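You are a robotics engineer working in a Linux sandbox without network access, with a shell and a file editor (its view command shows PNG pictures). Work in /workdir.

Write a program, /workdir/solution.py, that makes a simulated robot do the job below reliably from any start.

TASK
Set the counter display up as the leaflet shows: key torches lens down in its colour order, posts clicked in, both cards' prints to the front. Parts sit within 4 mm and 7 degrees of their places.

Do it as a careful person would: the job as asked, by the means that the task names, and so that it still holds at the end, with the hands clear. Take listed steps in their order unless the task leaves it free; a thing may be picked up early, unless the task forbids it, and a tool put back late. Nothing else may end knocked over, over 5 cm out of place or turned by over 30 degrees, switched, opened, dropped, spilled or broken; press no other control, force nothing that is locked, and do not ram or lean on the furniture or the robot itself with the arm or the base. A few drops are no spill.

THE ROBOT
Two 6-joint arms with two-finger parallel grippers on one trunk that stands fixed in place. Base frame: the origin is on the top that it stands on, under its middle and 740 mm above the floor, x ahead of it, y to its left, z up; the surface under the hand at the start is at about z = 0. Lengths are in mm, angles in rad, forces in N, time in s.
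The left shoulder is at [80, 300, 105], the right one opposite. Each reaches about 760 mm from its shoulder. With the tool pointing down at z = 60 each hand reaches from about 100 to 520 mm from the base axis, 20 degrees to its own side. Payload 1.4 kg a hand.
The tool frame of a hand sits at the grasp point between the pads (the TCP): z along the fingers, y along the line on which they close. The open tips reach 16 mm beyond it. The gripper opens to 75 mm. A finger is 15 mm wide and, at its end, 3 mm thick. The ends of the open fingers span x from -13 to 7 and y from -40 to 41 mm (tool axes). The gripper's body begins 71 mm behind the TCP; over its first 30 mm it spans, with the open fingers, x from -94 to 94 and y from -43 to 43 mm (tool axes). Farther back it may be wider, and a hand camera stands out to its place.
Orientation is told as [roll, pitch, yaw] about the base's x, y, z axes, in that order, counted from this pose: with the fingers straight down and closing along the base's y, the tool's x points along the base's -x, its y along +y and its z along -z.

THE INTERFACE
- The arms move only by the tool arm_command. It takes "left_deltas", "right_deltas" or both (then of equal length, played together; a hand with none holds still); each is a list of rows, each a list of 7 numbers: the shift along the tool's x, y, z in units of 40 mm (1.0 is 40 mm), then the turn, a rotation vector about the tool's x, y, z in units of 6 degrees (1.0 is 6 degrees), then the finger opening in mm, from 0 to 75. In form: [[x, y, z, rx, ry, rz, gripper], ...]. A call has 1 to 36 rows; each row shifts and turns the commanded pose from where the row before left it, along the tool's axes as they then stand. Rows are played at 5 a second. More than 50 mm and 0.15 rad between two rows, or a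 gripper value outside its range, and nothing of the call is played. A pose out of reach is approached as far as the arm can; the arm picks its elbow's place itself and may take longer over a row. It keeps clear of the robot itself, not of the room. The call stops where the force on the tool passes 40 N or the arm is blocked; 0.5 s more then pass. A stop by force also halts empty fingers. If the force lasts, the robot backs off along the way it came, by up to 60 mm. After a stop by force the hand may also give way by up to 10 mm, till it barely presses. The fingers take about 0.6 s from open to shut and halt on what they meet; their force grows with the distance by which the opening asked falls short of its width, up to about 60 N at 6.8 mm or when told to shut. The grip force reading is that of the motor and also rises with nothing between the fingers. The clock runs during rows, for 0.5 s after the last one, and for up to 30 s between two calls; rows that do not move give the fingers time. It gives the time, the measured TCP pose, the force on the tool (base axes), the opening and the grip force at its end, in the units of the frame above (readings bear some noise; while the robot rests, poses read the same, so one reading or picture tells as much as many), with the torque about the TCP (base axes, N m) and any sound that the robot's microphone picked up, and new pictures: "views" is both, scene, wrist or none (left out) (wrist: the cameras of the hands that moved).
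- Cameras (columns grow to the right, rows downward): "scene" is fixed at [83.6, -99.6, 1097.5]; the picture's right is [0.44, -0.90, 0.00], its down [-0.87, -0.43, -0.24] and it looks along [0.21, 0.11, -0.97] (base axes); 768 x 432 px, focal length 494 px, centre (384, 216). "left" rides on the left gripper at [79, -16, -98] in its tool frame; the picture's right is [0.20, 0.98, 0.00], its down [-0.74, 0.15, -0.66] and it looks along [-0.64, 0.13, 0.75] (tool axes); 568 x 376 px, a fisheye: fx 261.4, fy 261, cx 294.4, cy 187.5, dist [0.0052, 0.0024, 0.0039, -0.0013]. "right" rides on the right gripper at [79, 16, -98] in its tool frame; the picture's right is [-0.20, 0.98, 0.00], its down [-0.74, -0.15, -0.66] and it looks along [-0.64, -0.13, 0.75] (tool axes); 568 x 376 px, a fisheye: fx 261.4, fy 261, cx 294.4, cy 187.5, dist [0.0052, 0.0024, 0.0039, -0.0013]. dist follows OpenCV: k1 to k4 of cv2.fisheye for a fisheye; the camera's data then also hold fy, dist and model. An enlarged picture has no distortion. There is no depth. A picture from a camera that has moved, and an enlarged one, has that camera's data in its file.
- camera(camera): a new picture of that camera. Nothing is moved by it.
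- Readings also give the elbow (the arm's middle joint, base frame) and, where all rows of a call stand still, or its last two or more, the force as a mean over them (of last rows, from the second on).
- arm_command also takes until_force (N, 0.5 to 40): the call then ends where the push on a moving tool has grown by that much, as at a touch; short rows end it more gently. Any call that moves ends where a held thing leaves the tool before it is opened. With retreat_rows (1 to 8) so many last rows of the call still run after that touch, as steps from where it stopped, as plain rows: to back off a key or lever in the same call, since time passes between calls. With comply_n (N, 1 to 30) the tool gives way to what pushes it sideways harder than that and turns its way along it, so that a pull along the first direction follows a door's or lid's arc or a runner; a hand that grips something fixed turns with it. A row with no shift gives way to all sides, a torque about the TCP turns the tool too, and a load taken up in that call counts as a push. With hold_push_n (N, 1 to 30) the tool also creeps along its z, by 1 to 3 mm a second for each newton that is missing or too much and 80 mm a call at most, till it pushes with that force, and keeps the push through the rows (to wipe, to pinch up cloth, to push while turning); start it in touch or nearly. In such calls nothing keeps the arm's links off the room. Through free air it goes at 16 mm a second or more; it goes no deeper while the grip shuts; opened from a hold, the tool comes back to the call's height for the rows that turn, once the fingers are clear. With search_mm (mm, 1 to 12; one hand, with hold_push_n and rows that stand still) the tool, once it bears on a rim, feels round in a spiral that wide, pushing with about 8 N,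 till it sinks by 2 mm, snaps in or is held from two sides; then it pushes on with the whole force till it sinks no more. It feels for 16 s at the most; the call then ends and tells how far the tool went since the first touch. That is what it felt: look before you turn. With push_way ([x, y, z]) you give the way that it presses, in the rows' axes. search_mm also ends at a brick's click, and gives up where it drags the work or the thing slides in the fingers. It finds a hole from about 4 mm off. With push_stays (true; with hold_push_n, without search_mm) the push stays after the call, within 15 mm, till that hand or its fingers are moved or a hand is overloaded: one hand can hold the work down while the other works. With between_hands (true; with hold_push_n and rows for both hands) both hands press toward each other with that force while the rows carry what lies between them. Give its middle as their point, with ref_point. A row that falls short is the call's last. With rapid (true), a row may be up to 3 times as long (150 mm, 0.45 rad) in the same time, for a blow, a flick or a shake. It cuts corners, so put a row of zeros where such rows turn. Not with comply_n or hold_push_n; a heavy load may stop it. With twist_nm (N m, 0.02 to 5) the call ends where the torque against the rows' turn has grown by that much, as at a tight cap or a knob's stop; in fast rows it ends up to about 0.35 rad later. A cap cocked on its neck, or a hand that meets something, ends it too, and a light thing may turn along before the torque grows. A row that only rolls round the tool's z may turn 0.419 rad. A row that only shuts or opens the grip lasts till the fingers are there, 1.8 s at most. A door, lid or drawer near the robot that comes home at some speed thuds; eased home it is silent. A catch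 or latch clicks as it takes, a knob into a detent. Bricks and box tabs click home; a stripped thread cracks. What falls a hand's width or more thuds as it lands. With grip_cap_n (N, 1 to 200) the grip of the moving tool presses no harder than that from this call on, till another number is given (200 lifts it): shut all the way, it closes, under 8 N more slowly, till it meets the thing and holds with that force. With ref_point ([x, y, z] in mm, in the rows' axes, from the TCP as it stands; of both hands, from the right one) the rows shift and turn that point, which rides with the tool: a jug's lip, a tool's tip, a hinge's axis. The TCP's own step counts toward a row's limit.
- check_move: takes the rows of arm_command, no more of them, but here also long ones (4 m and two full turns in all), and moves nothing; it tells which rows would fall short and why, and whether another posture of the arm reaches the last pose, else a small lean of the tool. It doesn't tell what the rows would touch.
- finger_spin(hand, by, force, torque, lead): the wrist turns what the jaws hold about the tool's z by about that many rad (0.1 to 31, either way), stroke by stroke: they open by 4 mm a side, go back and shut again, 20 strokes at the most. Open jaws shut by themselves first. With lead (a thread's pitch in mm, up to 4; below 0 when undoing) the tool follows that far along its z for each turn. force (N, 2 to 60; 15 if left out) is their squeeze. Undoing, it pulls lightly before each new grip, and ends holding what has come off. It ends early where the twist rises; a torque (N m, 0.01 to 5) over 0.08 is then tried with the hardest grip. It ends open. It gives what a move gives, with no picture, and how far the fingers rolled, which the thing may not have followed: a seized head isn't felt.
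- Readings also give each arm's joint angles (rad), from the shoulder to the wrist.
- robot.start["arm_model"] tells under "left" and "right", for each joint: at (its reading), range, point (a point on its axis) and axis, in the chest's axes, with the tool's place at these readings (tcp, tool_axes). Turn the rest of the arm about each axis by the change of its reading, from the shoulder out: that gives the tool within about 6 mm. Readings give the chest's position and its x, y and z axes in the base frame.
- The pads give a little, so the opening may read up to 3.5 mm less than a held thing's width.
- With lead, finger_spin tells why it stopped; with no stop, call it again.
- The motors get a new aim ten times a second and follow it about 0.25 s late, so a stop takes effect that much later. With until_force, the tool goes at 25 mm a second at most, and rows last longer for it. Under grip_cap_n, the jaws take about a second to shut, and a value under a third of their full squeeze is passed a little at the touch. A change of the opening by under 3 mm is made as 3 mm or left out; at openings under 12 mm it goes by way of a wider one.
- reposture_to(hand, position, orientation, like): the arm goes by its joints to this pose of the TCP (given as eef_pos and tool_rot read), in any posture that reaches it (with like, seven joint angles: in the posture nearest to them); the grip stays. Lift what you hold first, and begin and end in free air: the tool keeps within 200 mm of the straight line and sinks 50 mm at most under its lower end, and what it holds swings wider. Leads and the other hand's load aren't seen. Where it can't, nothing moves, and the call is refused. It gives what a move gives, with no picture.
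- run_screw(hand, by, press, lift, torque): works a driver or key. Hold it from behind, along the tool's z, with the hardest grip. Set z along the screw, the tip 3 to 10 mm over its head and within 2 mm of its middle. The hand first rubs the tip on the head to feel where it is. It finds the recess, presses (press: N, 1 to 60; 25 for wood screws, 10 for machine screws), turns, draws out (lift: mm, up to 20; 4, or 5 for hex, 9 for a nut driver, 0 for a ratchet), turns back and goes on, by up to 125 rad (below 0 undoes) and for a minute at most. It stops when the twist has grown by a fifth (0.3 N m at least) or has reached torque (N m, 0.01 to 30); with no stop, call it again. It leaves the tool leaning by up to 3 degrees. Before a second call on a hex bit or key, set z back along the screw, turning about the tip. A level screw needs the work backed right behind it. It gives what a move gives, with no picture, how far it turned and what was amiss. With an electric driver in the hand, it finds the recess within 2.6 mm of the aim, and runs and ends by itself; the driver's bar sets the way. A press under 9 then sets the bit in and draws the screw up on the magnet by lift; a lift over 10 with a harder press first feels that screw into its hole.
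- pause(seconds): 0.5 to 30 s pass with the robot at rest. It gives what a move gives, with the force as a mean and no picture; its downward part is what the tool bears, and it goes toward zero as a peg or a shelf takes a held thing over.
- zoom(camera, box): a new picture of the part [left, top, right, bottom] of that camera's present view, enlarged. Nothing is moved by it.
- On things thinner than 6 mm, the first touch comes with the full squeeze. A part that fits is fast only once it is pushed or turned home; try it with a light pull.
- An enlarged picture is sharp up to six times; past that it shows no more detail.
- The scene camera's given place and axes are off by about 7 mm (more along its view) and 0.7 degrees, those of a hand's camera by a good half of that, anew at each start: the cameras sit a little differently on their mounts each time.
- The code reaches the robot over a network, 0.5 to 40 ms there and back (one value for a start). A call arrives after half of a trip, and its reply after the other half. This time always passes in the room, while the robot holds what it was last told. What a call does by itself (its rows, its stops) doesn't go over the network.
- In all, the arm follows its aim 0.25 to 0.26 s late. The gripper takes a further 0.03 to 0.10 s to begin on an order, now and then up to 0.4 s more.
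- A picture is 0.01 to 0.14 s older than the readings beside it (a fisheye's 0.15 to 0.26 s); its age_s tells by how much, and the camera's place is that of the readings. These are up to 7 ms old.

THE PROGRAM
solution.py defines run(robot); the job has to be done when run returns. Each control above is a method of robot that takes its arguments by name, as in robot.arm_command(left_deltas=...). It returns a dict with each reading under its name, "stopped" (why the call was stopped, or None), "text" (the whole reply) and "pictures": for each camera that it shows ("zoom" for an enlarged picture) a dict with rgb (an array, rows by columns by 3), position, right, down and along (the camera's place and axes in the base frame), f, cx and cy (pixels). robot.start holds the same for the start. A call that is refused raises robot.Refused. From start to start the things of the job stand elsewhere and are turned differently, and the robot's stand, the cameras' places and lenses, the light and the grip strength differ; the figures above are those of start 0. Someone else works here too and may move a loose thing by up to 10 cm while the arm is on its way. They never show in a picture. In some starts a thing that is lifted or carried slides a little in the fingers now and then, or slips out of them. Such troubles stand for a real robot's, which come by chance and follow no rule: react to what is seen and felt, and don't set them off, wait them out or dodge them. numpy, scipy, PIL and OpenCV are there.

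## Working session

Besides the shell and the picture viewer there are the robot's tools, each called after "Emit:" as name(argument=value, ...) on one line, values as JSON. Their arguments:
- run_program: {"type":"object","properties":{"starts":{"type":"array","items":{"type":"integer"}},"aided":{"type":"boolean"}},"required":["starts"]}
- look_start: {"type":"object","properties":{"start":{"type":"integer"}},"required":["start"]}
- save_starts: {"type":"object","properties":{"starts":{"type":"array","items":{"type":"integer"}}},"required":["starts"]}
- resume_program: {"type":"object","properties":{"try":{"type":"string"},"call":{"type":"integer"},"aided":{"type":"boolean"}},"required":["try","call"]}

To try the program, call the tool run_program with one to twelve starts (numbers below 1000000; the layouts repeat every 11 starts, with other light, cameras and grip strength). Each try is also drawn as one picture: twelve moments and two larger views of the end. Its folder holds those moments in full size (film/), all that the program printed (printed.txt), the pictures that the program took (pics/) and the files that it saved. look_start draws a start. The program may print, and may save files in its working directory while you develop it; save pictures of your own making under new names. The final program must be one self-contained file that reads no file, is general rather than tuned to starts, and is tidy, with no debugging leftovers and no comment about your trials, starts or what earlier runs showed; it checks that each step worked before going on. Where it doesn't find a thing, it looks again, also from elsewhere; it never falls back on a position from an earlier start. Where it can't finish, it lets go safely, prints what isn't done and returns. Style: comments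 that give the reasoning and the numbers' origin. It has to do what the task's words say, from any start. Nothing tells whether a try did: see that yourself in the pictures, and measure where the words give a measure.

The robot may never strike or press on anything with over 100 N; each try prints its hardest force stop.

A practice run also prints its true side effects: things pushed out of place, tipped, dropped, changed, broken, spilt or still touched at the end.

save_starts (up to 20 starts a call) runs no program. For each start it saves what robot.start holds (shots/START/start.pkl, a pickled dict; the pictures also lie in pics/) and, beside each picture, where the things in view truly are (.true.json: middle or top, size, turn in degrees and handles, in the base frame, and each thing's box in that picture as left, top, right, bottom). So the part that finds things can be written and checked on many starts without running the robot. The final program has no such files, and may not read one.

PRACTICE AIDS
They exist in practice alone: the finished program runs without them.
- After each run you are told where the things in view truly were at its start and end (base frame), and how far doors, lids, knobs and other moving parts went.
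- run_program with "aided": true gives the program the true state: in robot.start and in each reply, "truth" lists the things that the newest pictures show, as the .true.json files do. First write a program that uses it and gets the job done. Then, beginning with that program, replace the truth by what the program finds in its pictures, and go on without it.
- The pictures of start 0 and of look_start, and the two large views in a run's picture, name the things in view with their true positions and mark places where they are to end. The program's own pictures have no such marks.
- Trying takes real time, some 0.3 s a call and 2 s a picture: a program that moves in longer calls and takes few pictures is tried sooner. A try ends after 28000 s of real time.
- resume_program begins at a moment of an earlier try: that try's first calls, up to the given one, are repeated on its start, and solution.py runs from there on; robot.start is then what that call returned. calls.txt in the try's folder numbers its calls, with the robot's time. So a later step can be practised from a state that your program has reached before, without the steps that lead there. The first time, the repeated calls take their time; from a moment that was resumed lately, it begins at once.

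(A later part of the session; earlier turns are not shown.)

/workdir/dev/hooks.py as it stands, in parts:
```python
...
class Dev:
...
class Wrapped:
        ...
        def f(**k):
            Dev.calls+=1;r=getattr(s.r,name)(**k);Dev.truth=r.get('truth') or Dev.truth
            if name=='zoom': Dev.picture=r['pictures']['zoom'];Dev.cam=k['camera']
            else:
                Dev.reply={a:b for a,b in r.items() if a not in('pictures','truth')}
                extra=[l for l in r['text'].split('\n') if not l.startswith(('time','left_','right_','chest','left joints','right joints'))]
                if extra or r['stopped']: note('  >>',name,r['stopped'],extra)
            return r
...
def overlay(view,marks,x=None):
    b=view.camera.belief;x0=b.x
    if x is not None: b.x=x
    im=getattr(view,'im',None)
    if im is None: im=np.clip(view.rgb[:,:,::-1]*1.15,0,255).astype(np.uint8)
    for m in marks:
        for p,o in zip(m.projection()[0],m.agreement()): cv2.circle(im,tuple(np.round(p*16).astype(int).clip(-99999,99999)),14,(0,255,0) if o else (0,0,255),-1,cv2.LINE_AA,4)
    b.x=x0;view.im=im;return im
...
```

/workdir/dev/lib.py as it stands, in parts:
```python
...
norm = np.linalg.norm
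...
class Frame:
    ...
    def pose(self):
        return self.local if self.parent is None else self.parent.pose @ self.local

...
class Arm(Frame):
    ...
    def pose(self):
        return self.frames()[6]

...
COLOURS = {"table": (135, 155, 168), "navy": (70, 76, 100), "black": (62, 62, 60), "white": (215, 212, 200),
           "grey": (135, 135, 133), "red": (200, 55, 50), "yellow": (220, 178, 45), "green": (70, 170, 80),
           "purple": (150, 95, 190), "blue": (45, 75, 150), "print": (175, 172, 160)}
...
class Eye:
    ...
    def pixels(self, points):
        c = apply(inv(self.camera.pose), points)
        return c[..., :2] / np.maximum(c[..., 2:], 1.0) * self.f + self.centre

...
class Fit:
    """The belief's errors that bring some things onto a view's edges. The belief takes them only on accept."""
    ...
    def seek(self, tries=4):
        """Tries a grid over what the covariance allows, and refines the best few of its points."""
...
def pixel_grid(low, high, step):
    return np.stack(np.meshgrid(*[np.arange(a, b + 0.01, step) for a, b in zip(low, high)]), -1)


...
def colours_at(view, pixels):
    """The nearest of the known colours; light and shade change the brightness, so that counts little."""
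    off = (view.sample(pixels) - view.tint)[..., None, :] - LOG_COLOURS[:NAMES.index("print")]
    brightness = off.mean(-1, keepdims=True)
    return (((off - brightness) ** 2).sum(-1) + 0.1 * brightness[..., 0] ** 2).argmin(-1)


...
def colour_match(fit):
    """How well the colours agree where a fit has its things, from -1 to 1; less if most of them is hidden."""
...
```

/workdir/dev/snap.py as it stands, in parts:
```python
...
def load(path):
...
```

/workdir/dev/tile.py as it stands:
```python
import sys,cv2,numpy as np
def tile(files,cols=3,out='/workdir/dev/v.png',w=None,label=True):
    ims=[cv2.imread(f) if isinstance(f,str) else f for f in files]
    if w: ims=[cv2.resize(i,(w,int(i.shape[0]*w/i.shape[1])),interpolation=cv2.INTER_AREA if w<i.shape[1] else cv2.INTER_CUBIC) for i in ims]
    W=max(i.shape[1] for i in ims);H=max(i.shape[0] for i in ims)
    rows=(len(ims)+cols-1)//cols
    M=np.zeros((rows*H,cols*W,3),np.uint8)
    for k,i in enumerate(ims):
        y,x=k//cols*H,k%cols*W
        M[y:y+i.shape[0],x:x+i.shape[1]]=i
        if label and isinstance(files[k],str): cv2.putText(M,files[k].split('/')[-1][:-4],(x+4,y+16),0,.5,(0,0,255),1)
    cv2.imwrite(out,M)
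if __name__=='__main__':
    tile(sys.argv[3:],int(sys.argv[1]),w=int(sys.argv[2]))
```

View /workdir/dev/v.png

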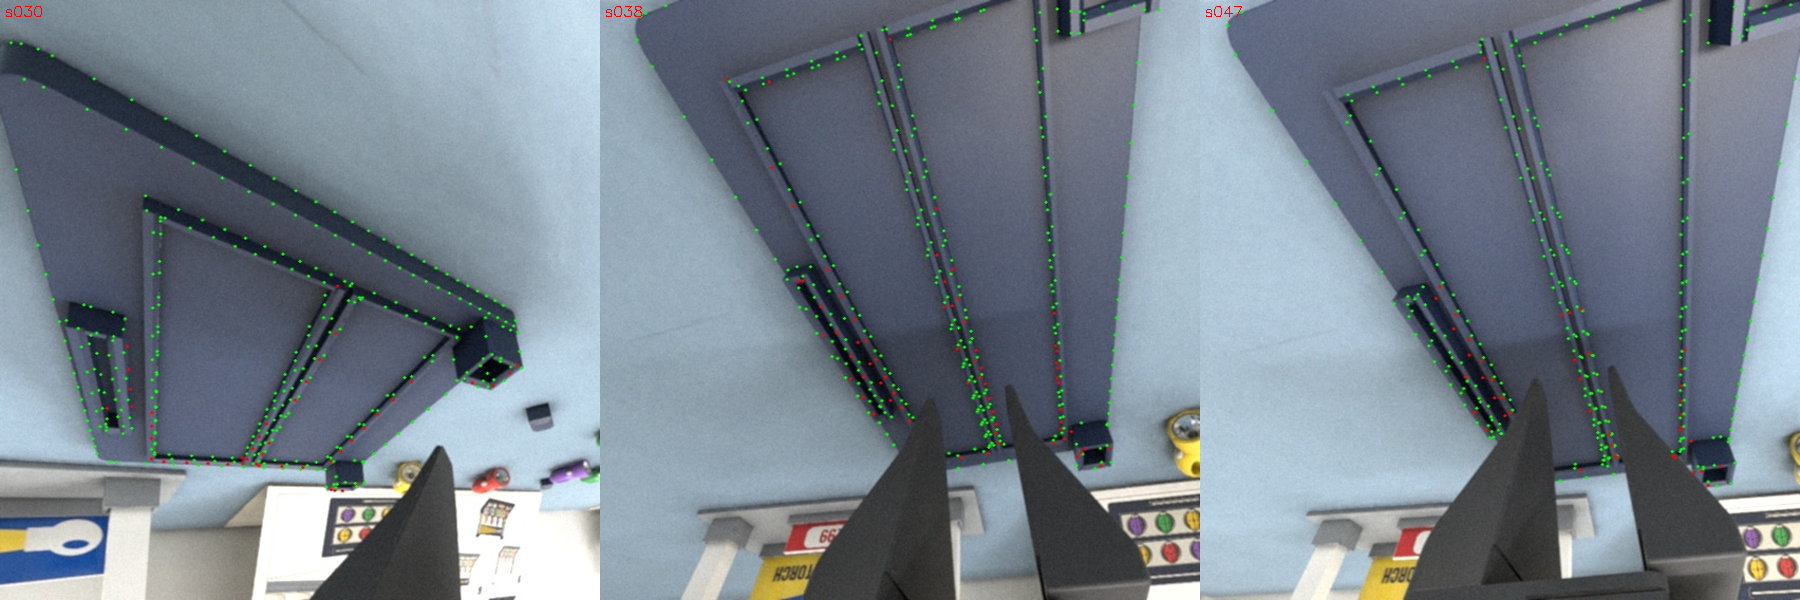

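```bash
cd /workdir; grep -n "PLAN\|DONE\|TROUBLE\|lower False\|>>" runs/023_start2/log.txt | cut -c1-170 | head -90
```

```text
116:[65 c96 150s] PLAN low step right take cost 0.8 at (97 -496 0 | 0 0 134) (-24 -3 28 | 180 12 -90)
128:[68 c104 161s] PLAN low step right set in cost 0.0 at (96 -495 27 | 0 -0 134) 
170:[76 c125 197s] PLAN low step right take cost 0.8 at (316 -320 12 | -0 -2 -6) (-24 3 28 | 180 12 90)
185:[79 c136 212s] PLAN low step right set in cost 0.0 at (315 -319 29 | 0 -1 -5) 
211:[84 c151 228s] DONE low step miss 0.3 0.2 vs truth [-1.3 -2.  -0.3] yaw 179.7 tilt 0
212:[84 c151 228s] PLAN tall step right take cost 0.1 at (429 -527 -0 | -0 0 114) (3 0 30 | 180 12 0)
226:[87 c162 238s] PLAN tall step right set in cost 0.1 at (429 -528 26 | 0 0 114) 
273:[95 c188 285s] DONE tall step miss 0.2 0.3 vs truth [-0.  -2.9 -0.7] yaw -0.2 tilt 0
274:[95 c188 287s] PLAN green torch left take cost 4.6 at (127 -79 13 | 101 -75 98) (8 2 10 | 15 -90 0)
288:[98 c200 300s] PLAN green torch left hand over cost 4.0 at (128 -78 41 | 98 -75 102) 
306:[102 c217 331s] PLAN green torch right set in cost 0.0 at (311 58 86 | -48 -40 84) 
340:[110 c238 363s] DONE green torch miss 0.6 1.5 vs truth [ 2.1 -2.7 -0.6]
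341:[110 c238 365s] PLAN purple torch left take cost 5.8 at (223 37 13 | 101 -75 77) (8 2 5 | 0 78 -165)
355:[113 c249 378s] PLAN purple torch left hand over cost 5.0 at (223 39 40 | 103 -75 75) 
371:[117 c262 403s] PLAN purple torch right set in cost 0.0 at (225 64 149 | 26 -36 49) 
399:[123 c280 430s] < lower False
420:[127 c293 447s] < lower False
448:[133 c308 471s] DONE purple torch miss 1.0 2.0 vs truth [ 0.4 -7.2 -0.4]
449:[133 c308 472s] PLAN red torch left take cost 5.6 at (386 -20 13 | 101 -75 77) (8 2 5 | 0 78 -165)
462:[136 c319 486s] PLAN red torch left hand over cost 4.8 at (387 -19 40 | 103 -74 75) 
475:[140 c331 510s] PLAN red torch right set in cost 0.0 at (254 27 144 | -39 -65 75) 
509:[148 c354 543s] DONE red torch miss 0.8 2.0 vs truth [ 0.1 -9.6 -0.6]
510:[148 c354 577s] PLAN yellow torch right take cost 10.8 at (357 -140 13 | 101 -75 108) (11 3 39 | 0 78 -165)
524:[151 c366 638s] PLAN yellow torch right hand over cost 8.1 at (356 -141 45 | 103 -75 107) 
540:[155 c381 689s] PLAN yellow torch left hand over cost 4.0 at (310 -20 160 | 63 -0 -104) 
554:[159 c394 713s] PLAN yellow torch right set in cost 0.0 at (344 -39 154 | 58 -2 -88) 
595:[167 c419 751s] DONE yellow torch miss 0.7 1.4 vs truth [  0.5 -10.   -0.5]
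596:[167 c419 752s] PLAN red torch left take cost 4.6 at (177 100 13 | 101 -75 95) (8 2 10 | 15 -90 0)
606:[170 c427 765s] PLAN red torch left hand over cost 4.0 at (179 103 42 | 93 -76 103) 
620:[174 c439 789s] PLAN red torch right set in cost 0.0 at (258 26 119 | -13 -58 60) 
662:[182 c463 830s] DONE red torch miss 0.8 1.3 vs truth [-0.2 -8.7 -0.6]
663:[182 c463 832s] PLAN yellow torch left take cost 5.5 at (250 -150 13 | 101 -75 101) (8 2 10 | 15 -90 0)
676:[185 c474 844s] PLAN yellow torch left hand over cost 4.0 at (250 -150 46 | 98 -74 104) 
691:[189 c487 871s] PLAN yellow torch right set in cost 0.0 at (280 91 150 | -39 -72 90) 
728:[197 c507 909s] DONE yellow torch miss 0.6 1.8 vs truth [-0.1 -9.5 -0.7]
729:[197 c507 911s] PLAN green torch left take cost 5.6 at (353 105 13 | 101 -75 71) (8 2 5 | 0 78 -165)
740:[200 c516 923s] PLAN green torch left hand over cost 5.6 at (352 106 41 | 104 -75 68) 
754:[204 c528 947s] PLAN green torch right set in cost 0.0 at (185 -24 62 | 34 -30 25) 
800:[212 c552 1002s] DONE green torch miss 1.2 1.6 vs truth [-1.3 -6.8 -1.3]
801:[212 c552 1004s] PLAN purple torch left take cost 5.6 at (376 37 13 | 101 -75 81) (8 2 5 | 0 78 -165)
815:[215 c563 1020s] PLAN purple torch left hand over cost 4.9 at (378 39 43 | 104 -75 79) 
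831:[219 c577 1046s] PLAN purple torch right set in cost 0.0 at (205 74 160 | -28 -66 87) 
869:[227 c599 1084s] DONE purple torch miss 0.8 1.9 vs truth [ -0.  -10.1  -0.3]
892:[239 c613 1106s] DONE low step miss 2.0 0.4 vs truth [ -1.3 -10.8  -0.2] yaw 179.0 tilt 0
893:[239 c613 1106s] DONE tall step miss 1.4 0.7 vs truth [ -1.4 -11.9  -0.6] yaw -0.8 tilt 0
894:[239 c613 1106s] DONE green torch miss 0.7 1.1 vs truth [-0.8 -9.1 -0.9]
895:[239 c613 1106s] DONE purple torch miss 1.0 2.1 vs truth [ -0.8 -10.1  -0.2]
896:[239 c613 1106s] DONE red torch miss 0.8 2.0 vs truth [ -1.7 -11.1  -0.1]
897:[239 c613 1106s] DONE yellow torch miss 0.7 1.2 vs truth [ -1.8 -11.4   0.2]
898:[239 c613 1106s] DONE red torch miss 1.0 2.9 vs truth [ -1.1 -10.6  -1. ]
899:[239 c613 1106s] DONE yellow torch miss 0.7 3.9 vs truth [ -0.7 -10.5  -0.5]
900:[239 c613 1106s] DONE green torch miss 0.9 2.9 vs truth [-1.  -9.9  0.3]
901:[239 c613 1106s] DONE purple torch miss 1.5 2.2 vs truth [ -0.4 -11.2   0.6]
902:[239 c613 1106s] PLAN post right take cost 9.0 at (529 -382 6 | -0 -0 -93) (0 -9 94 | 180 45 -90)
920:[242 c625 1121s] PLAN post right set in cost 1.1 at (532 -384 36 | -0 0 -92) 
953:[247 c646 1175s]   >> arm_command None ['heard: snap']
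967:[249 c652 1188s] DONE post miss 3.2 0.7 vs truth [ -0. -10.  -4.] yaw 0.5 tilt 0
968:[249 c652 1188s] PLAN post right take cost 4.4 at (524 -583 6 | -0 -0 -93) (-7 0 138 | 180 75 180)
971:[249 c652 1193s] < grip TROUBLE no free way for the right arm
972:[249 c652 1193s] < take TROUBLE no free way for the right arm
973:[249 c652 1193s] PLAN post right take cost 5.6 at (524 -583 6 | -0 -0 -93) (-7 0 138 | 180 75 180)
976:[249 c652 1198s] < grip TROUBLE no free way for the right arm
977:[249 c652 1198s] < take TROUBLE no free way for the right arm
978:[249 c652 1198s] PLAN post right take cost 5.8 at (524 -583 6 | -0 -0 -93) (-7 0 138 | 180 75 180)
981:[249 c652 1203s] < grip TROUBLE no free way for the right arm
982:[249 c652 1203s] < take TROUBLE no free way for the right arm
983:[249 c652 1203s] PLAN post right take cost 6.4 at (524 -583 6 | -0 -0 -93) (-7 0 138 | 180 75 180)
986:[249 c652 1208s] < grip TROUBLE no free way for the right arm
987:[249 c652 1208s] < take TROUBLE no free way for the right arm
988:[249 c652 1208s] PLAN post right take cost 11.2 at (524 -583 6 | -0 -0 -93) (-7 0 138 | 180 75 180)
991:[249 c652 1213s] < grip TROUBLE no free way for the right arm
992:[249 c652 1213s] < take TROUBLE no free way for the right arm
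993:[249 c652 1213s] PLAN post right take cost 11.9 at (524 -583 6 | -0 -0 -93) (-7 0 138 | 180 75 180)
996:[249 c652 1218s] < grip TROUBLE no free way for the right arm
997:[249 c652 1218s] < take TROUBLE no free way for the right arm
998:[249 c652 1218s] PLAN post right take cost 7.2 at (524 -583 6 | -0 -0 -93) (-7 0 138 | 180 75 180)
1001:[249 c652 1223s] < grip TROUBLE no free way for the right arm
1002:[249 c652 1223s] < take TROUBLE no free way for the right arm
1003:[249 c652 1223s] PLAN post right take cost 10.9 at (524 -583 6 | -0 -0 -93) (-7 0 138 | 180 75 180)
1006:[249 c652 1228s] < grip TROUBLE no free way for the right arm
1007:[249 c652 1228s] < take TROUBLE no free way for the right arm
1008:[249 c652 1231s] PLAN post right take cost 16.5 at (524 -583 6 | -0 -0 -93) (0 -6 141 | 180 48 -90)
1011:[249 c652 1235s] < grip TROUBLE no free way for the right arm
1012:[249 c652 1235s] < take TROUBLE no free way for the right arm
1013:[249 c652 1235s] PLAN post right take cost 10.8 at (524 -583 6 | -0 -0 -93) (-7 0 138 | 180 75 180)
1016:[249 c652 1240s] < grip TROUBLE no free way for the right arm
1017:[249 c652 1240s] < take TROUBLE no free way for the right arm
1018:[249 c652 1244s] PLAN post right take cost 19.3 at (524 -583 6 | -0 -0 -93) (-7 0 138 | 180 75 180)
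1021:[249 c652 1248s] < grip TROUBLE no free way for the right arm
1022:[249 c652 1248s] < take TROUBLE no free way for the right arm
```

```bash
cd /workdir; grep -n "PLAN\|DONE\|TROUBLE\|lower False\|>>\|> move\|clear_away" runs/023_start4/log.txt | cut -c1-150 | awk '{k=$0; sub(/^[0-9]*:\[[^]]*\] /,"",k); if (k!=p) print; p=k}' | head -150
```

```text
68:[40 c52 80s] > clear_away low step
69:[40 c52 80s] > move low step left
72:[40 c52 80s] < grip TROUBLE the left arm has no way in or out
73:[40 c52 80s] < take TROUBLE the left arm has no way in or out
74:[40 c52 80s] < move TROUBLE the left arm has no way in or out
75:[40 c52 80s] < clear_away TROUBLE the left arm has no way in or out
77:[40 c52 82s] > clear_away low step
78:[40 c52 83s] > move low step right
104:[45 c69 109s] > move base right
125:[49 c87 138s] PLAN low step right take cost 0.8 at (248 -317 -0 | -0 -0 -176) (-24 3 28 | 180 12 90)
140:[52 c97 150s] PLAN low step right set in cost 0.0 at (247 -317 28 | -0 -0 -176) 
188:[60 c125 186s] DONE low step miss 0.7 0.1 vs truth [-3.2 -0.4 -0.8] yaw 0.1 tilt 0
189:[60 c125 186s] PLAN tall step left take cost 0.0 at (395 59 0 | -0 -0 22) (-3 0 30 | 180 12 180)
203:[63 c136 197s] PLAN tall step left set in cost 0.0 at (391 61 24 | 1 1 22) 
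229:[68 c154 223s] DONE tall step miss 0.2 0.3 vs truth [-2.7 -0.2 -0.3] yaw -179.8 tilt 0
230:[68 c154 225s] PLAN green torch left take cost 8.4 at (253 388 13 | 101 -75 92) (8 2 6 | 165 90 0)
242:[71 c164 236s] PLAN green torch left hand over cost 7.3 at (253 387 41 | 101 -75 93) 
259:[75 c178 262s] PLAN green torch right set in cost 0.2 at (238 123 130 | 23 -54 60) 
292:[83 c201 290s] DONE green torch miss 0.5 0.3 vs truth [-2.9 -0.9 -0.2]
293:[83 c201 291s] PLAN purple torch left take cost 12.4 at (159 349 13 | 101 -75 70) (13 0 31 | -90 0 87)
303:[86 c209 303s] PLAN purple torch left hand over cost 7.7 at (157 347 43 | 103 -75 69) 
321:[90 c223 333s] PLAN purple torch right set in cost 0.4 at (355 -51 123 | -67 6 97) 
361:[96 c253 388s] < lower False
405:[104 c278 418s] < set_in TROUBLE the purple torch does not go into its seat
406:[104 c278 419s] PLAN purple torch right set in cost 1.5 at (234 -124 65 | 1 0 3) 
441:[110 c302 448s] < lower False
487:[118 c328 485s] < set_in TROUBLE the purple torch does not go into its seat
488:[118 c328 485s] PLAN purple torch right set in cost 1.8 at (235 -125 65 | 0 -0 3) 
518:[124 c347 512s] < lower False
566:[132 c373 550s] < set_in TROUBLE the purple torch does not go into its seat
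567:[132 c373 550s] PLAN purple torch right set in cost 2.8 at (237 -125 63 | 0 0 4) 
591:[138 c388 572s] < lower False
649:[146 c423 622s] < set_in TROUBLE the purple torch does not go into its seat
650:[146 c423 623s] PLAN purple torch right set in cost 3.6 at (236 -124 66 | -0 -1 3) 
677:[152 c439 647s] < lower False
713:[158 c461 674s] DONE purple torch miss 0.9 0.6 vs truth [-3.1 -0.7  0.1]
714:[158 c461 675s] PLAN red torch left take cost 5.5 at (370 386 13 | 101 -75 75) (8 2 5 | 0 78 -165)
725:[161 c470 687s] PLAN red torch left hand over cost 5.4 at (369 387 41 | 102 -75 75) 
741:[165 c483 711s] PLAN red torch right set in cost 0.0 at (182 113 142 | 29 -73 55) 
776:[173 c504 744s] DONE red torch miss 0.5 0.7 vs truth [-3.2 -0.6 -0.2]
777:[173 c504 745s] PLAN yellow torch left take cost 5.5 at (347 198 13 | 101 -75 82) (8 2 5 | 0 78 -165)
787:[176 c512 755s] PLAN yellow torch left hand over cost 5.3 at (346 199 40 | 101 -75 83) 
803:[180 c527 777s] PLAN yellow torch right set in cost 0.0 at (254 73 117 | -39 -44 84) 
839:[188 c552 807s] DONE yellow torch miss 0.7 0.7 vs truth [-3.1 -0.2 -0.2]
840:[188 c552 808s] PLAN red torch left take cost 7.0 at (170 489 13 | 101 -75 76) (8 2 7 | -0 -75 15)
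850:[191 c561 822s] PLAN red torch left hand over cost 4.9 at (171 488 41 | 92 -74 84) 
865:[195 c575 844s] PLAN red torch right set in cost 0.5 at (322 64 126 | 4 -43 61) 
883:[199 c583 865s] < lower TROUBLE the red torch can't be made out in the hand
884:[199 c583 865s] < set_in TROUBLE the red torch can't be made out in the hand
885:[199 c583 865s] PLAN red torch right set in cost 0.8 at (190 -178 39 | -0 -0 4) 
913:[205 c596 888s] < lower TROUBLE the red torch can't be made out in the hand
914:[205 c596 888s] < set_in TROUBLE the red torch can't be made out in the hand
915:[205 c596 888s] PLAN red torch right set in cost 1.1 at (189 -177 36 | 0 -0 3) 
944:[211 c609 912s] < lower TROUBLE the red torch can't be made out in the hand
945:[211 c609 912s] < set_in TROUBLE the red torch can't be made out in the hand
946:[211 c609 912s] PLAN red torch right set in cost 0.7 at (189 -178 36 | -0 -0 4) 
974:[217 c621 935s] < lower TROUBLE the red torch can't be made out in the hand
975:[217 c621 935s] < set_in TROUBLE the red torch can't be made out in the hand
976:[217 c621 935s] PLAN red torch right set in cost 1.3 at (189 -177 35 | 0 -0 4) 
1005:[223 c634 958s] < lower TROUBLE the red torch can't be made out in the hand
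1006:[223 c634 958s] < set_in TROUBLE the red torch can't be made out in the hand
1007:[223 c634 958s] PLAN red torch right set in cost 2.0 at (189 -178 36 | 0 0 3) 
1024:[227 c642 972s] < lower TROUBLE the red torch can't be made out in the hand
1025:[227 c642 972s] < set_in TROUBLE the red torch can't be made out in the hand
1026:[227 c642 973s] PLAN red torch right set in cost 1.4 at (188 -178 40 | -0 -0 4) 
1043:[231 c650 989s] < lower TROUBLE the red torch can't be made out in the hand
1044:[231 c650 989s] < set_in TROUBLE the red torch can't be made out in the hand
1045:[231 c650 989s] PLAN red torch right set in cost 5.3 at (188 -178 40 | -0 -0 4) 
1088:[239 c671 1022s] DONE red torch miss 1.5 1.4 vs truth [-4.  -1.3  0.5]
1089:[239 c671 1023s] PLAN yellow torch left take cost 5.7 at (369 326 13 | 101 -75 59) (7 2 3 | 0 66 -165)
1100:[242 c680 1035s] PLAN yellow torch left hand over cost 4.1 at (366 325 41 | 100 -74 60) 
1120:[246 c696 1064s] PLAN yellow torch right set in cost 0.0 at (294 138 188 | -91 -77 169) 
1165:[254 c720 1112s] DONE yellow torch miss 1.0 1.2 vs truth [-4.  -1.1 -0.2]
1166:[254 c720 1113s] PLAN green torch left take cost 5.5 at (366 525 13 | 101 -75 63) (8 2 5 | 0 78 -165)
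1177:[257 c729 1125s] PLAN green torch left hand over cost 4.7 at (365 525 39 | 103 -74 61) 
1191:[261 c742 1147s] PLAN green torch right set in cost 0.0 at (206 -5 161 | -5 -32 58) 
1227:[269 c765 1181s] DONE green torch miss 0.4 0.8 vs truth [-4.2 -0.9 -0.6]
1228:[269 c765 1182s] PLAN purple torch left take cost 5.5 at (349 447 13 | 101 -75 82) (8 2 5 | 0 78 -165)
1240:[272 c775 1194s] PLAN purple torch left hand over cost 5.1 at (348 447 42 | 102 -74 81) 
1255:[276 c788 1216s] PLAN purple torch right set in cost 0.0 at (224 46 117 | 3 -44 47) 
1292:[284 c809 1252s] DONE purple torch miss 0.7 2.0 vs truth [-3.3  0.4 -0.6]
1310:[295 c821 1269s] DONE low step miss 0.5 0.4 vs truth [-2.8 -0.5 -0.2] yaw 0.6 tilt 0
1311:[295 c821 1269s] DONE tall step miss 0.5 0.2 vs truth [-3.9 -0.6 -0.2] yaw -179.6 tilt 0
1312:[295 c821 1269s] PLAN green torch right take cost 1.0 at (187 -126 42 | 1 0 -19) (0 -2 48 | 180 0 -90)
1315:[295 c821 1269s] < grip TROUBLE the right arm has no way in or out
1316:[295 c821 1269s] < take TROUBLE the right arm has no way in or out
1317:[295 c821 1269s] PLAN green torch right take cost 2.0 at (187 -126 42 | 1 0 -19) (0 -2 48 | 180 0 -90)
1320:[295 c821 1269s] < grip TROUBLE the right arm has no way in or out
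1321:[295 c821 1269s] < take TROUBLE the right arm has no way in or out
1322:[295 c821 1270s] PLAN green torch right take cost 2.9 at (187 -126 42 | 1 0 -19) (0 -2 48 | 180 0 -90)
1325:[295 c821 1270s] < grip TROUBLE the right arm has no way in or out
1326:[295 c821 1270s] < take TROUBLE the right arm has no way in or out
1327:[295 c821 1270s] PLAN green torch right take cost 3.0 at (187 -126 42 | 1 0 -19) (0 -2 48 | 180 0 -90)
1330:[295 c821 1270s] < grip TROUBLE the right arm has no way in or out
1331:[295 c821 1270s] < take TROUBLE the right arm has no way in or out
1332:[295 c821 1270s] PLAN green torch left take cost 5.1 at (187 -126 42 | 1 0 -19) (0 5 47 | 180 25 90)
1348:[298 c832 1287s] PLAN green torch left set in cost 2.2 at (187 -126 72 | 0 1 -19) 
1381:[303 c855 1315s] DONE green torch miss 1.0 1.0 vs truth [-3.  -1.4  0.5]
1382:[303 c855 1315s] DONE purple torch miss 0.9 1.6 vs truth [-3.2 -0.2 -0.2]
1383:[303 c855 1315s] DONE red torch miss 0.5 0.9 vs truth [-3.5  0.4 -0.3]
1384:[303 c855 1315s] DONE yellow torch miss 0.8 0.7 vs truth [-3.5  0.  -0.1]
1385:[303 c855 1315s] DONE red torch miss 1.1 1.5 vs truth [-2.9 -1.4  0.6]
1386:[303 c855 1315s] DONE yellow torch miss 1.0 1.1 vs truth [-3.3 -0.3  0.3]
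1387:[303 c855 1315s] DONE green torch miss 0.5 0.8 vs truth [-2.6  0.1 -0.1]
1388:[303 c855 1315s] DONE purple torch miss 0.6 2.0 vs truth [-2.9  0.7 -0. ]
1409:[315 c869 1335s] DONE low step miss 1.6 0.4 vs truth [-2.4 -1.7 -0.4] yaw 0.7 tilt 0
1410:[315 c869 1335s] DONE tall step miss 0.5 0.1 vs truth [-3.9 -1.5 -0.2] yaw -179.6 tilt 0
1411:[315 c869 1335s] DONE green torch miss 0.9 0.8 vs truth [-3.  -1.3  0.4]
1412:[315 c869 1335s] DONE purple torch miss 1.8 2.1 vs truth [-2.8 -0.2  1. ]
1413:[315 c869 1335s] DONE red torch miss 0.5 0.9 vs truth [-3.6  0.4 -0.2]
1414:[315 c869 1335s] DONE yellow torch miss 0.7 0.7 vs truth [-3.5  0.1 -0.2]
1415:[315 c869 1335s] DONE red torch miss 1.1 1.4 vs truth [-2.4 -2.6  0.4]
1416:[315 c869 1335s] DONE yellow torch miss 1.0 1.1 vs truth [-2.8 -1.5  0.1]
1417:[315 c869 1335s] DONE green torch miss 0.5 0.7 vs truth [-2.1 -1.  -0.4]
1418:[315 c869 1335s] DONE purple torch miss 0.6 2.0 vs truth [-2.4 -0.2 -0.5]
1419:[315 c869 1335s] PLAN post right take cost 0.1 at (433 -69 6 | -0 -0 -90) (0 -5 144 | 180 24 -90)
1433:[318 c880 1349s] PLAN post right set in cost 0.0 at (434 -69 42 | 1 0 -89) 
1462:[324 c900 1392s]   >> arm_command None ['heard: snap']
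1474:[326 c906 1405s] DONE post miss 0.4 0.1 vs truth [-3.7 -0.5 -0.2] yaw 0.2 tilt 0
1475:[326 c906 1405s] PLAN post right take cost 0.6 at (434 -270 6 | -0 0 -90) (0 -5 144 | 180 24 -90)
1486:[329 c914 1415s] PLAN post right set in cost 0.4 at (433 -271 41 | -0 0 -89) 
1519:[334 c939 1456s]   >> arm_command None ['heard: snap']
1530:[336 c945 1470s] DONE post miss 0.3 0.1 vs truth [196.1  11.   -0.8] yaw 0.3 tilt 0
1533:[336 c945 1486s] > move rack right
1553:[339 c962 1528s] PLAN header card right take cost 0.5 at (521 -266 6 | 0 -0 -67) (-7 0 61 | 180 40 180)
1569:[342 c972 1548s] PLAN header card right set in cost 0.0 at (524 -269 35 | 0 0 -68) 
1596:[347 c989 1581s] < lower False
1631:[353 c1009 1614s] DONE header card miss 0.4 0.4 vs truth [-1.8 -1.4  0.1] yaw 0.4 tilt 0
1632:[353 c1009 1620s] PLAN cap left take cost 16.7 at (569 37 -0 | -0 0 120) (0 6 19 | 180 -30 -90)
1645:[356 c1018 1640s] PLAN cap left lay down cost 9.9 at (570 39 26 | 2 -0 120) 
1655:[358 c1026 1663s] PLAN cap right take cost 2.5 at (178 165 0 | -0 0 -68) (0 -3 19 | 180 15 -90)
1658:[358 c1026 1663s] < grip TROUBLE the right arm has no way in or out
1659:[358 c1026 1663s] < take TROUBLE the right arm has no way in or out
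1660:[358 c1026 1663s] PLAN cap right take cost 3.9 at (178 165 0 | -0 0 -68) (0 -3 19 | 180 15 -90)
1663:[358 c1026 1663s] < grip TROUBLE the right arm has no way in or out
1664:[358 c1026 1663s] < take TROUBLE the right arm has no way in or out
1665:[358 c1026 1663s] PLAN cap right take cost 5.1 at (178 165 0 | -0 0 -68) (0 -3 19 | 180 15 -90)
1668:[358 c1026 1663s] < grip TROUBLE the right arm has no way in or out
1669:[358 c1026 1663s] < take TROUBLE the right arm has no way in or out
1670:[358 c1026 1663s] PLAN cap right take cost 3.6 at (178 165 0 | -0 0 -68) (0 -3 19 | 180 15 -90)
1673:[358 c1026 1663s] < grip TROUBLE the right arm has no way in or out
1674:[358 c1026 1663s] < take TROUBLE the right arm has no way in or out
1675:[358 c1026 1663s] PLAN cap right take cost 6.2 at (178 165 0 | -0 0 -68) (0 -3 19 | 180 15 -90)
1678:[358 c1026 1663s] < grip TROUBLE the right arm has no way in or out
1679:[358 c1026 1663s] < take TROUBLE the right arm has no way in or out
1680:[358 c1026 1663s] PLAN cap right take cost 9.3 at (178 165 0 | -0 0 -68) (0 -3 19 | 180 15 -90)
1683:[358 c1026 1663s] < grip TROUBLE the right arm has no way in or out
1684:[358 c1026 1663s] < take TROUBLE the right arm has no way in or out
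1685:[358 c1026 1663s] PLAN cap left take cost 6.5 at (178 165 0 | -0 0 -68) (0 -6 18 | 180 30 -90)
1695:[361 c1034 1673s] PLAN cap left set in cost 1.5 at (179 167 29 | -0 0 -68) 
```

```bash
cd /workdir; sed -n 321,405p runs/023_start4/log.txt | cut -c1-190
```

```text
[90 c223 333s] PLAN purple torch right set in cost 0.4 at (355 -51 123 | -67 6 97) 
[90 c223 333s] > set_in right
[90 c223 333s] > park left
[91 c227 354s]   fit right base++ match 0.88 surprise 3 n 1149 moved 1.7/0.4
[92 c228 355s]   fit right purple torch match 0.68 surprise 0 n 379 moved 0.2/0.0
[92 c228 355s]   fit right purple torch match 0.85 surprise 1 n 371 moved 1.6/1.6
[92 c229 357s]     glide right (223 -125 116 | 180 -53 4) miss [-0.3 -0.   0.4] 0.5 F [-0.7, -0.3, 2.1] open 35.6
[92 c229 357s] > second_eye right
[92 c230 361s] > lower right
[92 c231 362s]     glide right (223 -125 112 | 180 -53 4) miss [ 0.3 -0.8  0.5] 0.3 F [-0.5, 0.3, 1.3] open 35.6
[93 c232 362s]   fit left base+ match 0.94 surprise 1 n 233 moved 1.1/0.2
[93 c232 363s]   fit left purple torch match 0.83 surprise 15 n 379 moved 3.1/0.9
[94 c233 364s]   fit right base+ match 0.53 surprise 8 n 621 moved 1.5/0.4
[94 c233 365s]   fit right base+ match 0.92 surprise 6 n 629 moved 2.1/0.3
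[94 c233 365s]   fit right purple torch match 0.64 surprise 0 n 226 moved 0.0/0.0
[94 c233 365s]   fit right purple torch match 0.85 surprise 0 n 223 moved 2.1/2.3
[94 c234 368s]     glide right (222 -125 109 | 178 -51 4) miss [-0.2 -0.2 -1.3] 0.5 F [1.1, -1.0, -0.4] open 35.6
[94 c235 368s]     glide right (222 -125 109 | 178 -51 4) miss [ 0.2  0.6 -0.4] 0.1 F [0.2, 0.1, -0.1] open 35.6
[94 c236 369s]     glide right (222 -125 109 | 178 -51 4) miss [-0.  -0.7 -0. ] 0.2 F [-0.3, 1.5, -0.3] open 35.6
[94 c237 370s]     glide right (222 -125 109 | 178 -51 4) miss [0.3 1.  1.3] 0.3 F [-0.9, 0.2, -0.7] open 35.6
[94 c238 371s]     glide right (222 -125 109 | 178 -51 4) miss [-0.4 -0.5 -0.4] 0.2 F [0.1, -1.8, -0.8] open 35.6
[95 c239 372s]   fit left base+ match 0.89 surprise 4 n 218 moved 0.9/0.1
[95 c239 372s]   fit left purple torch match 0.54 surprise 4 n 396 moved 1.7/0.4
[95 c239 372s]   fit left purple torch match 0.91 surprise 0 n 394 moved 3.1/2.5
[96 c240 374s]   fit right base+ match 0.95 surprise 0 n 814 moved 0.4/0.1
[96 c240 374s]   fit right purple torch match 0.71 surprise 3 n 233 moved 0.9/1.2
[96 c240 375s]   fit right purple torch match 0.82 surprise 0 n 232 moved 2.9/2.5
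[96 c241 376s]     glide right (222 -125 109 | 178 -51 5) miss [0.1 0.3 1.4] 0.3 F [-0.2, -0.3, -1.3] open 35.6
[96 c242 377s]     glide right (222 -125 109 | 178 -51 5) miss [-0.8  0.7  0.4] 0.4 F [0.8, -0.6, 1.6] open 35.6
[96 c243 378s]     glide right (222 -125 109 | 178 -51 5) miss [ 0.5 -0.5 -0.1] 0.2 F [0.1, 0.1, -0.4] open 35.6
[96 c244 379s]     glide right (222 -125 109 | 178 -51 5) miss [ 0.3 -1.3 -0.2] 0.2 F [0.5, -0.8, -1.8] open 35.6
[96 c245 380s]     glide right (222 -125 109 | 178 -51 5) miss [-0.2 -0.2  0.2] 0.1 F [0.6, -0.5, -0.5] open 35.6
[96 c246 381s]     glide right (222 -125 101 | 178 -51 5) miss [1.2 2.3 4.3] 1.1 F [0.1, 1.2, 1.7] open 35.6
[96 c247 382s]     glide right (222 -125 90 | 178 -51 5) miss [1.2 2.2 3.8] 1.0 F [1.4, 1.1, 2.4] open 35.6
[96 c248 383s]     glide right (222 -125 87 | 178 -51 5) miss [1.7 1.9 6.3] 1.6 F [-2.7, 1.3, 3.7] open 35.6
[96 c249 384s]     glide right (224 -125 87 | 178 -51 5) miss [1.3 2.4 6.7] 1.5 F [-1.6, 0.5, 3.5] open 35.6
[96 c250 385s]     glide right (222 -124 87 | 178 -51 5) miss [1.6 1.  6.2] 1.7 F [0.7, 0.1, 2.3] open 35.6
[96 c251 386s]     glide right (221 -125 87 | 178 -51 5) miss [1.9 1.9 6.1] 2.1 F [0.4, 1.5, 1.8] open 35.6
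[96 c252 387s]     glide right (222 -127 87 | 178 -51 5) miss [1.4 2.7 6.5] 1.8 F [-2.5, 1.7, 0.7] open 35.6
[96 c253 388s]     glide right (224 -125 87 | 178 -51 5) miss [1.5 1.7 6.2] 1.8 F [-2.1, -1.6, 3.4] open 35.6
[96 c253 388s] < lower False
[96 c254 390s]     glide right (222 -125 113 | 178 -51 5) miss [ 0.7 -0.9  0. ] 0.6 F [-0.6, -1.0, -1.3] open 35.6
[96 c254 390s] > lower right
[96 c255 391s]     glide right (222 -125 113 | 178 -51 5) miss [ 0.4 -0.7 -0.1] 0.5 F [-0.8, 0.1, -0.8] open 35.6
[97 c256 392s]   fit left base+ match 0.97 surprise 0 n 225 moved 0.2/0.1
[97 c256 392s]   fit left purple torch match 0.61 surprise 5 n 384 moved 2.3/0.6
[97 c256 392s]   fit left purple torch match 0.93 surprise 1 n 379 moved 3.5/2.4
[98 c257 393s]   fit right base+ match 0.94 surprise 1 n 667 moved 0.5/0.3
[98 c257 394s]   fit right purple torch match 0.44 surprise 0 n 237 moved 0.2/0.6
[98 c257 394s]   fit right purple torch match 0.86 surprise 1 n 271 moved 2.4/1.2
[98 c258 395s]     glide right (223 -125 109 | 180 -55 4) miss [-0.8  0.3  0.6] 0.4 F [2.1, -0.8, 1.0] open 35.6
[98 c259 396s]     glide right (223 -125 109 | 180 -55 4) miss [ 0.3 -0.  -0.9] 0.3 F [-3.5, 2.4, 0.9] open 35.6
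[99 c260 397s]   fit left base+ match 0.96 surprise 0 n 204 moved 0.1/0.0
[99 c260 397s]   fit left purple torch match 0.87 surprise 11 n 346 moved 2.6/0.7
[100 c261 398s]   fit right base+ match 0.95 surprise 11 n 614 moved 1.9/0.4
[100 c261 398s]   fit right purple torch match 0.73 surprise 0 n 232 moved 0.1/0.2
[100 c261 399s]   fit right purple torch match 0.81 surprise 1 n 234 moved 1.5/1.4
[100 c262 400s]     glide right (223 -125 108 | 178 -56 6) miss [-0.2  0.2 -0.1] 0.5 F [2.3, -2.0, 0.2] open 35.6
[100 c263 400s]     glide right (223 -125 108 | 178 -56 6) miss [ 0.6 -0.3  0.3] 0.2 F [0.8, -1.2, 0.0] open 35.6
[100 c264 401s]     glide right (223 -125 108 | 178 -56 6) miss [-0.3 -0.  -1. ] 0.4 F [1.9, -0.8, -0.3] open 35.6
[100 c265 402s]     glide right (223 -125 100 | 178 -56 6) miss [1.2 1.1 6.3] 1.2 F [-1.9, -0.7, 4.9] open 35.6
[100 c265 402s] < lower False
[100 c266 403s]     glide right (223 -125 112 | 178 -56 6) miss [ 1.  -1.5  1.6] 0.3 F [1.5, -2.0, -1.5] open 35.6
[100 c266 403s] > lower right
[100 c267 404s]     glide right (223 -125 112 | 178 -56 6) miss [ 0.2 -0.4  0.3] 0.3 F [-0.3, -0.2, 0.3] open 35.6
[101 c268 405s]   fit left base+ match 0.96 surprise 1 n 244 moved 0.5/0.1
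[101 c268 405s]   fit left purple torch match 0.96 surprise 3 n 384 moved 1.4/0.8
[102 c269 406s]   fit right base+ match 0.96 surprise 2 n 745 moved 0.7/0.2
[102 c269 406s]   fit right purple torch match 0.55 surprise 0 n 240 moved 0.1/0.2
[102 c269 407s]   fit right purple torch match 0.76 surprise 1 n 251 moved 3.1/3.4
[102 c270 408s]     glide right (222 -125 109 | 177 -60 6) miss [ 0.1 -0.   0.5] 0.4 F [0.2, 0.1, 1.3] open 35.6
[103 c271 409s]   fit left base+ match 0.94 surprise 1 n 219 moved 0.3/0.1
[103 c271 409s]   fit left purple torch match 0.40 surprise 1 n 394 moved 1.0/0.5
[103 c271 409s]   fit left purple torch match 0.88 surprise 1 n 389 moved 2.6/3.5
[104 c272 411s]   fit right base+ match 0.95 surprise 1 n 611 moved 0.5/0.1
[104 c272 411s]   fit right purple torch match 0.25 surprise 1 n 237 moved 1.2/1.4
[104 c272 411s]   fit right purple torch match 0.80 surprise 3 n 252 moved 5.0/6.0
[104 c273 413s]     glide right (223 -125 107 | 178 -62 6) miss [ 0.9 -1.  -0.4] 0.4 F [-0.6, 2.2, 0.2] open 35.6
[104 c274 414s]     glide right (223 -125 107 | 178 -62 6) miss [ 0.4 -0.8 -0.3] 0.3 F [1.6, 0.0, -0.3] open 35.6
[104 c275 415s]     glide right (223 -125 107 | 178 -62 6) miss [-0.2 -0.4 -1.2] 0.2 F [-1.4, 1.3, -1.2] open 35.6
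[104 c276 416s]     glide right (223 -125 107 | 178 -62 6) miss [-0.4  0.2  0.3] 0.2 F [-0.8, -0.8, 1.6] open 35.6
[104 c277 417s]     glide right (223 -125 99 | 178 -62 6) miss [0.  1.7 5.6] 0.9 F [-0.5, -0.4, 3.9] open 35.6
[104 c277 417s] < lower False
[104 c278 418s]     glide right (223 -125 111 | 178 -62 6) miss [-0.3 -0.1  1.7] 0.6 F [2.3, -3.1, -0.8] open 35.6
[104 c278 418s] < set_in TROUBLE the purple torch does not go into its seat
```

```bash
cd /workdir; python3 dev/tile.py 4 480 runs/023_start4/look/{095,096,099,100,103,104,157,158,198,199,238,239}.jpg; sed -n 865,885p runs/023_start4/log.txt | cut -c1-170
```

```text
[195 c575 844s] PLAN red torch right set in cost 0.5 at (322 64 126 | 4 -43 61) 
[195 c575 844s] > set_in right
[196 c577 851s]   fit right base++ match 0.79 surprise 0 n 819 moved 0.2/0.1
[196 c577 852s]   fit right base++ match 0.78 surprise 0 n 816 moved 0.3/0.2
[197 c578 855s]   fit right red torch match 0.72 surprise 0 n 254 moved 0.0/0.0
[197 c578 855s]   fit right red torch match 0.75 surprise 1 n 249 moved 1.0/1.2
[197 c579 857s]     glide right (191 -179 92 | 180 -0 -87) miss [-0.3 -0.8  1.3] 0.2 F [-0.3, 0.8, 1.1] open 22.4
[197 c579 857s] > second_eye right
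[197 c580 859s] > lower right
[197 c581 860s]     glide right (191 -179 88 | 180 -0 -87) miss [-0.4 -0.4 -0.4] 0.3 F [0.6, 1.6, 2.0] open 22.4
[198 c582 861s]   fit left base+ match 0.91 surprise 4 n 238 moved 1.7/0.3
[198 c582 861s]   fit left red torch match 0.45 surprise 0 n 124 moved 0.2/0.0
[198 c582 862s]   fit left red torch match 0.45 surprise 1 n 129 moved 0.3/1.2
[198 c582 862s]   fit left red torch match 0.48 surprise 0 n 121 moved 0.7/2.2
[199 c583 864s]   fit right base+ match 0.91 surprise 2 n 719 moved 1.3/0.2
[199 c583 864s]   fit right red torch match 0.57 surprise 0 n 274 moved 0.0/0.0
[199 c583 865s]   fit right red torch match 0.60 surprise 1 n 272 moved 1.2/1.1
[199 c583 865s]   fit right red torch match 0.59 surprise 0 n 276 moved 1.8/1.6
[199 c583 865s] < lower TROUBLE the red torch can't be made out in the hand
[199 c583 865s] < set_in TROUBLE the red torch can't be made out in the hand
[199 c583 865s] PLAN red torch right set in cost 0.8 at (190 -178 39 | -0 -0 4) 
```

View /workdir/dev/v.png

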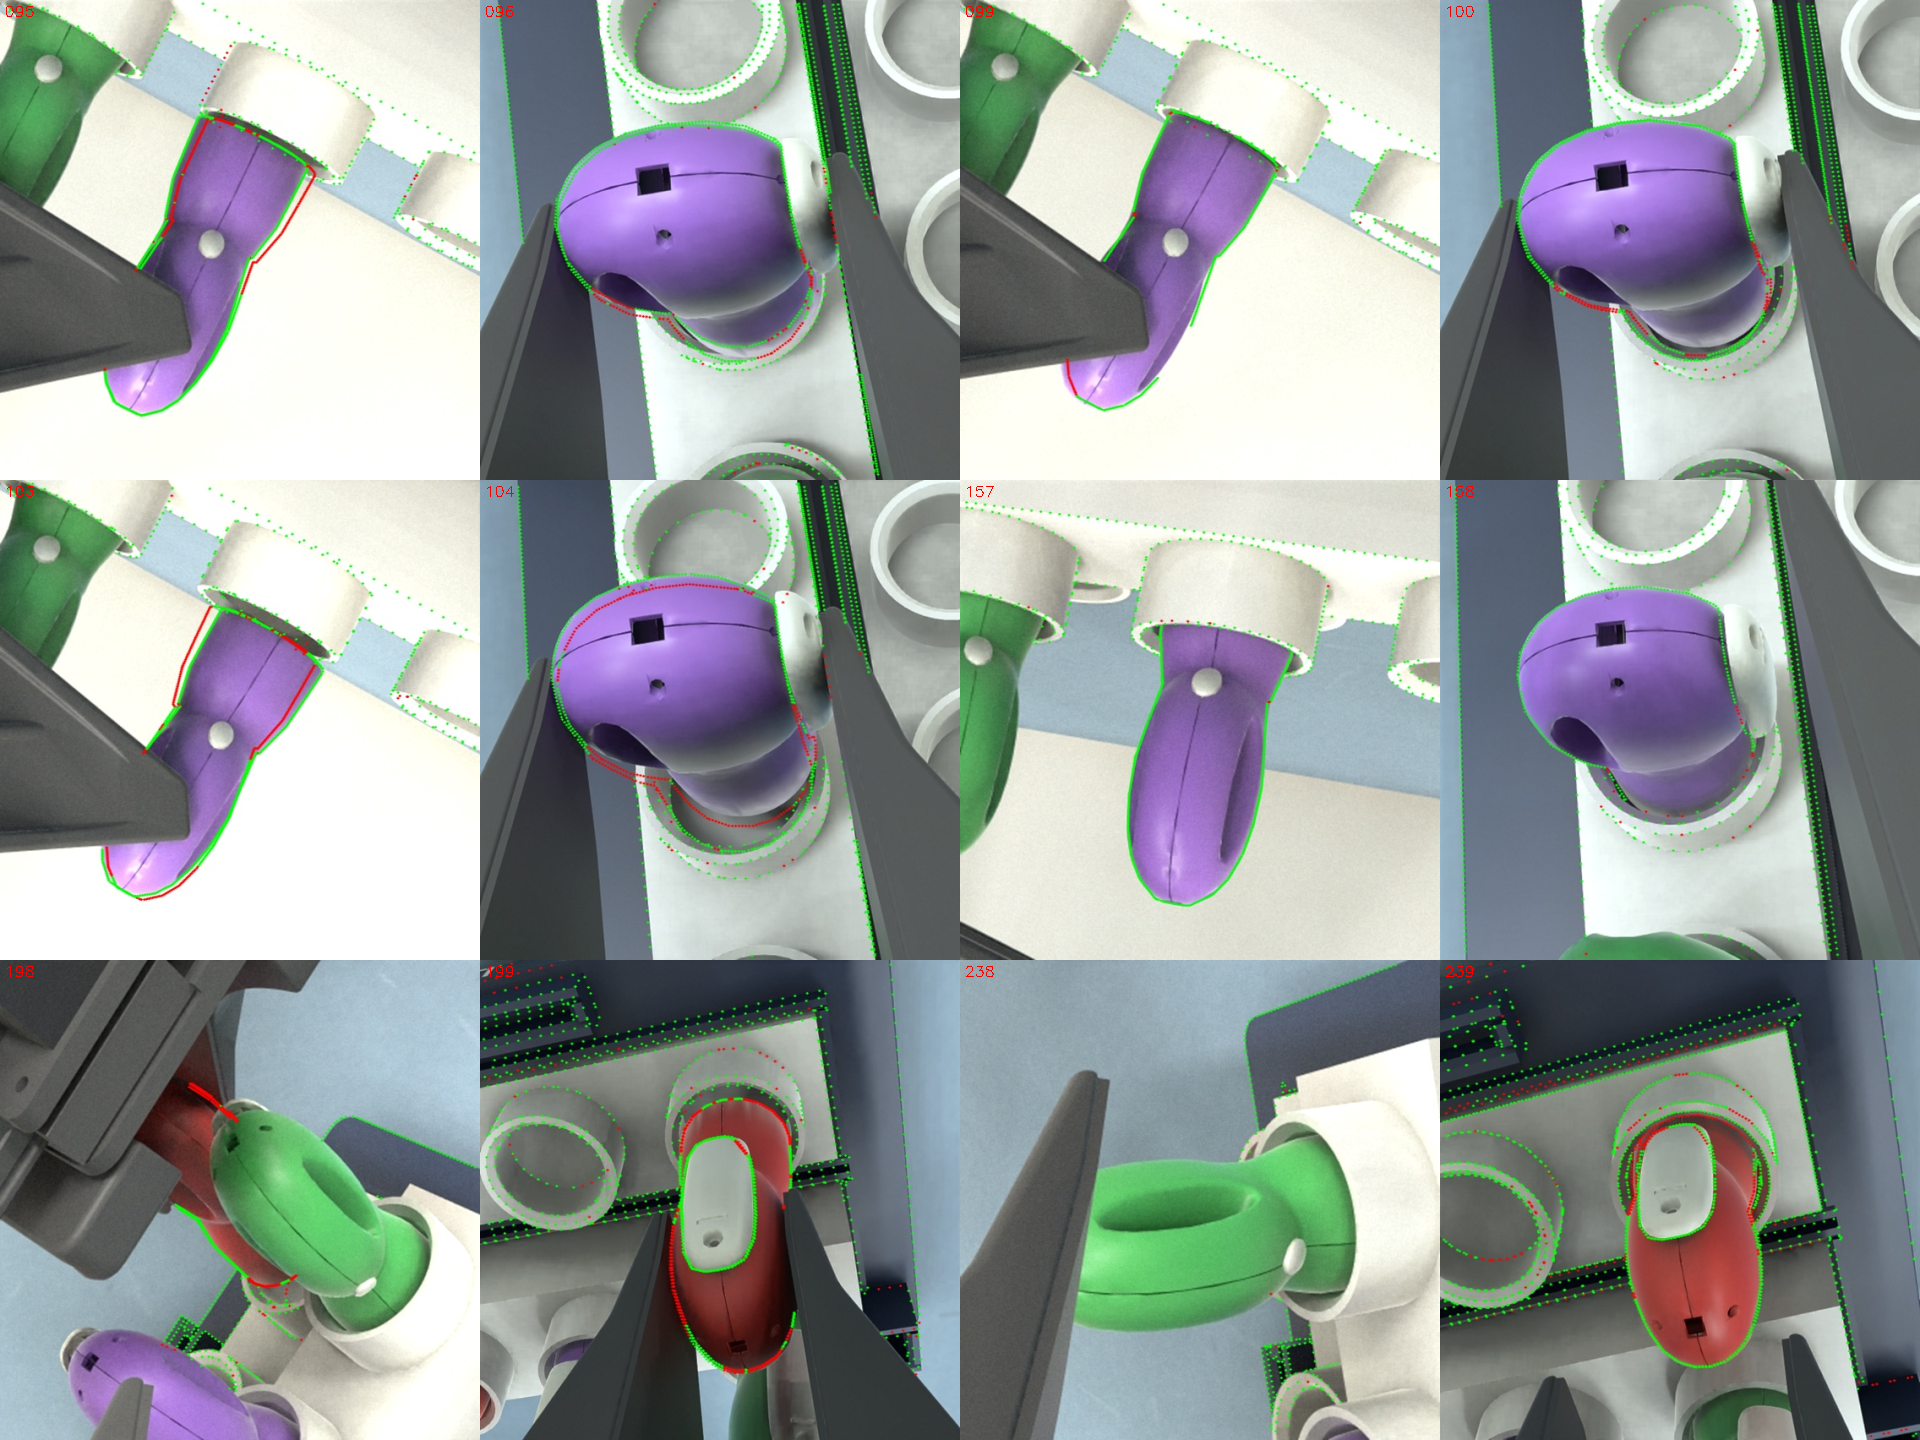

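```bash
cd /workdir/tmp; cat > d2.py <<'E'
import sys;sys.path.insert(0,'/workdir/dev')
from snap import *
Dev.quiet=True;run,nm=sys.argv[1:3];fs=[]
for n in map(int,sys.argv[3:]):
    c,v=load('/workdir/runs/%s/snap/%03d.pkl'%(run,n))
    t=min([t for t in c.things if nm in t.name and t.known],key=lambda t:norm(v.pixels(t.centre)-v.size/2)+norm(t.centre-v.camera.pose[:3,3])-1000*isinstance(t.parent,Arm))
    P=c.belief.P.copy();P[t.part,t.part]+=t.slack;f=Fit(v,[t],P).seek();print(n,'%.2f %.1f colour %.2f'%(f.match,f.surprise,colour_match(f)),'tint',v.tint, 'scale',f.marks[0].scale.mean())
    im=overlay(v,f.marks,f.x)
    px=pixel_grid((0,0),v.size-1,1);col=np.array(list(COLOURS.values()),np.uint8)[colours_at(v,px)][:,:,::-1]
    fs+= [im,np.ascontiguousarray(col)]
from tile import tile;tile(fs,2,w=900)
E
OMP_NUM_THREADS=1 python3 d2.py 023_start4 red 199
```

```text
199 0.57 0.7 colour 0.00 tint [-0.17 -0.13 -0.12] scale 0.16334327465563075
```

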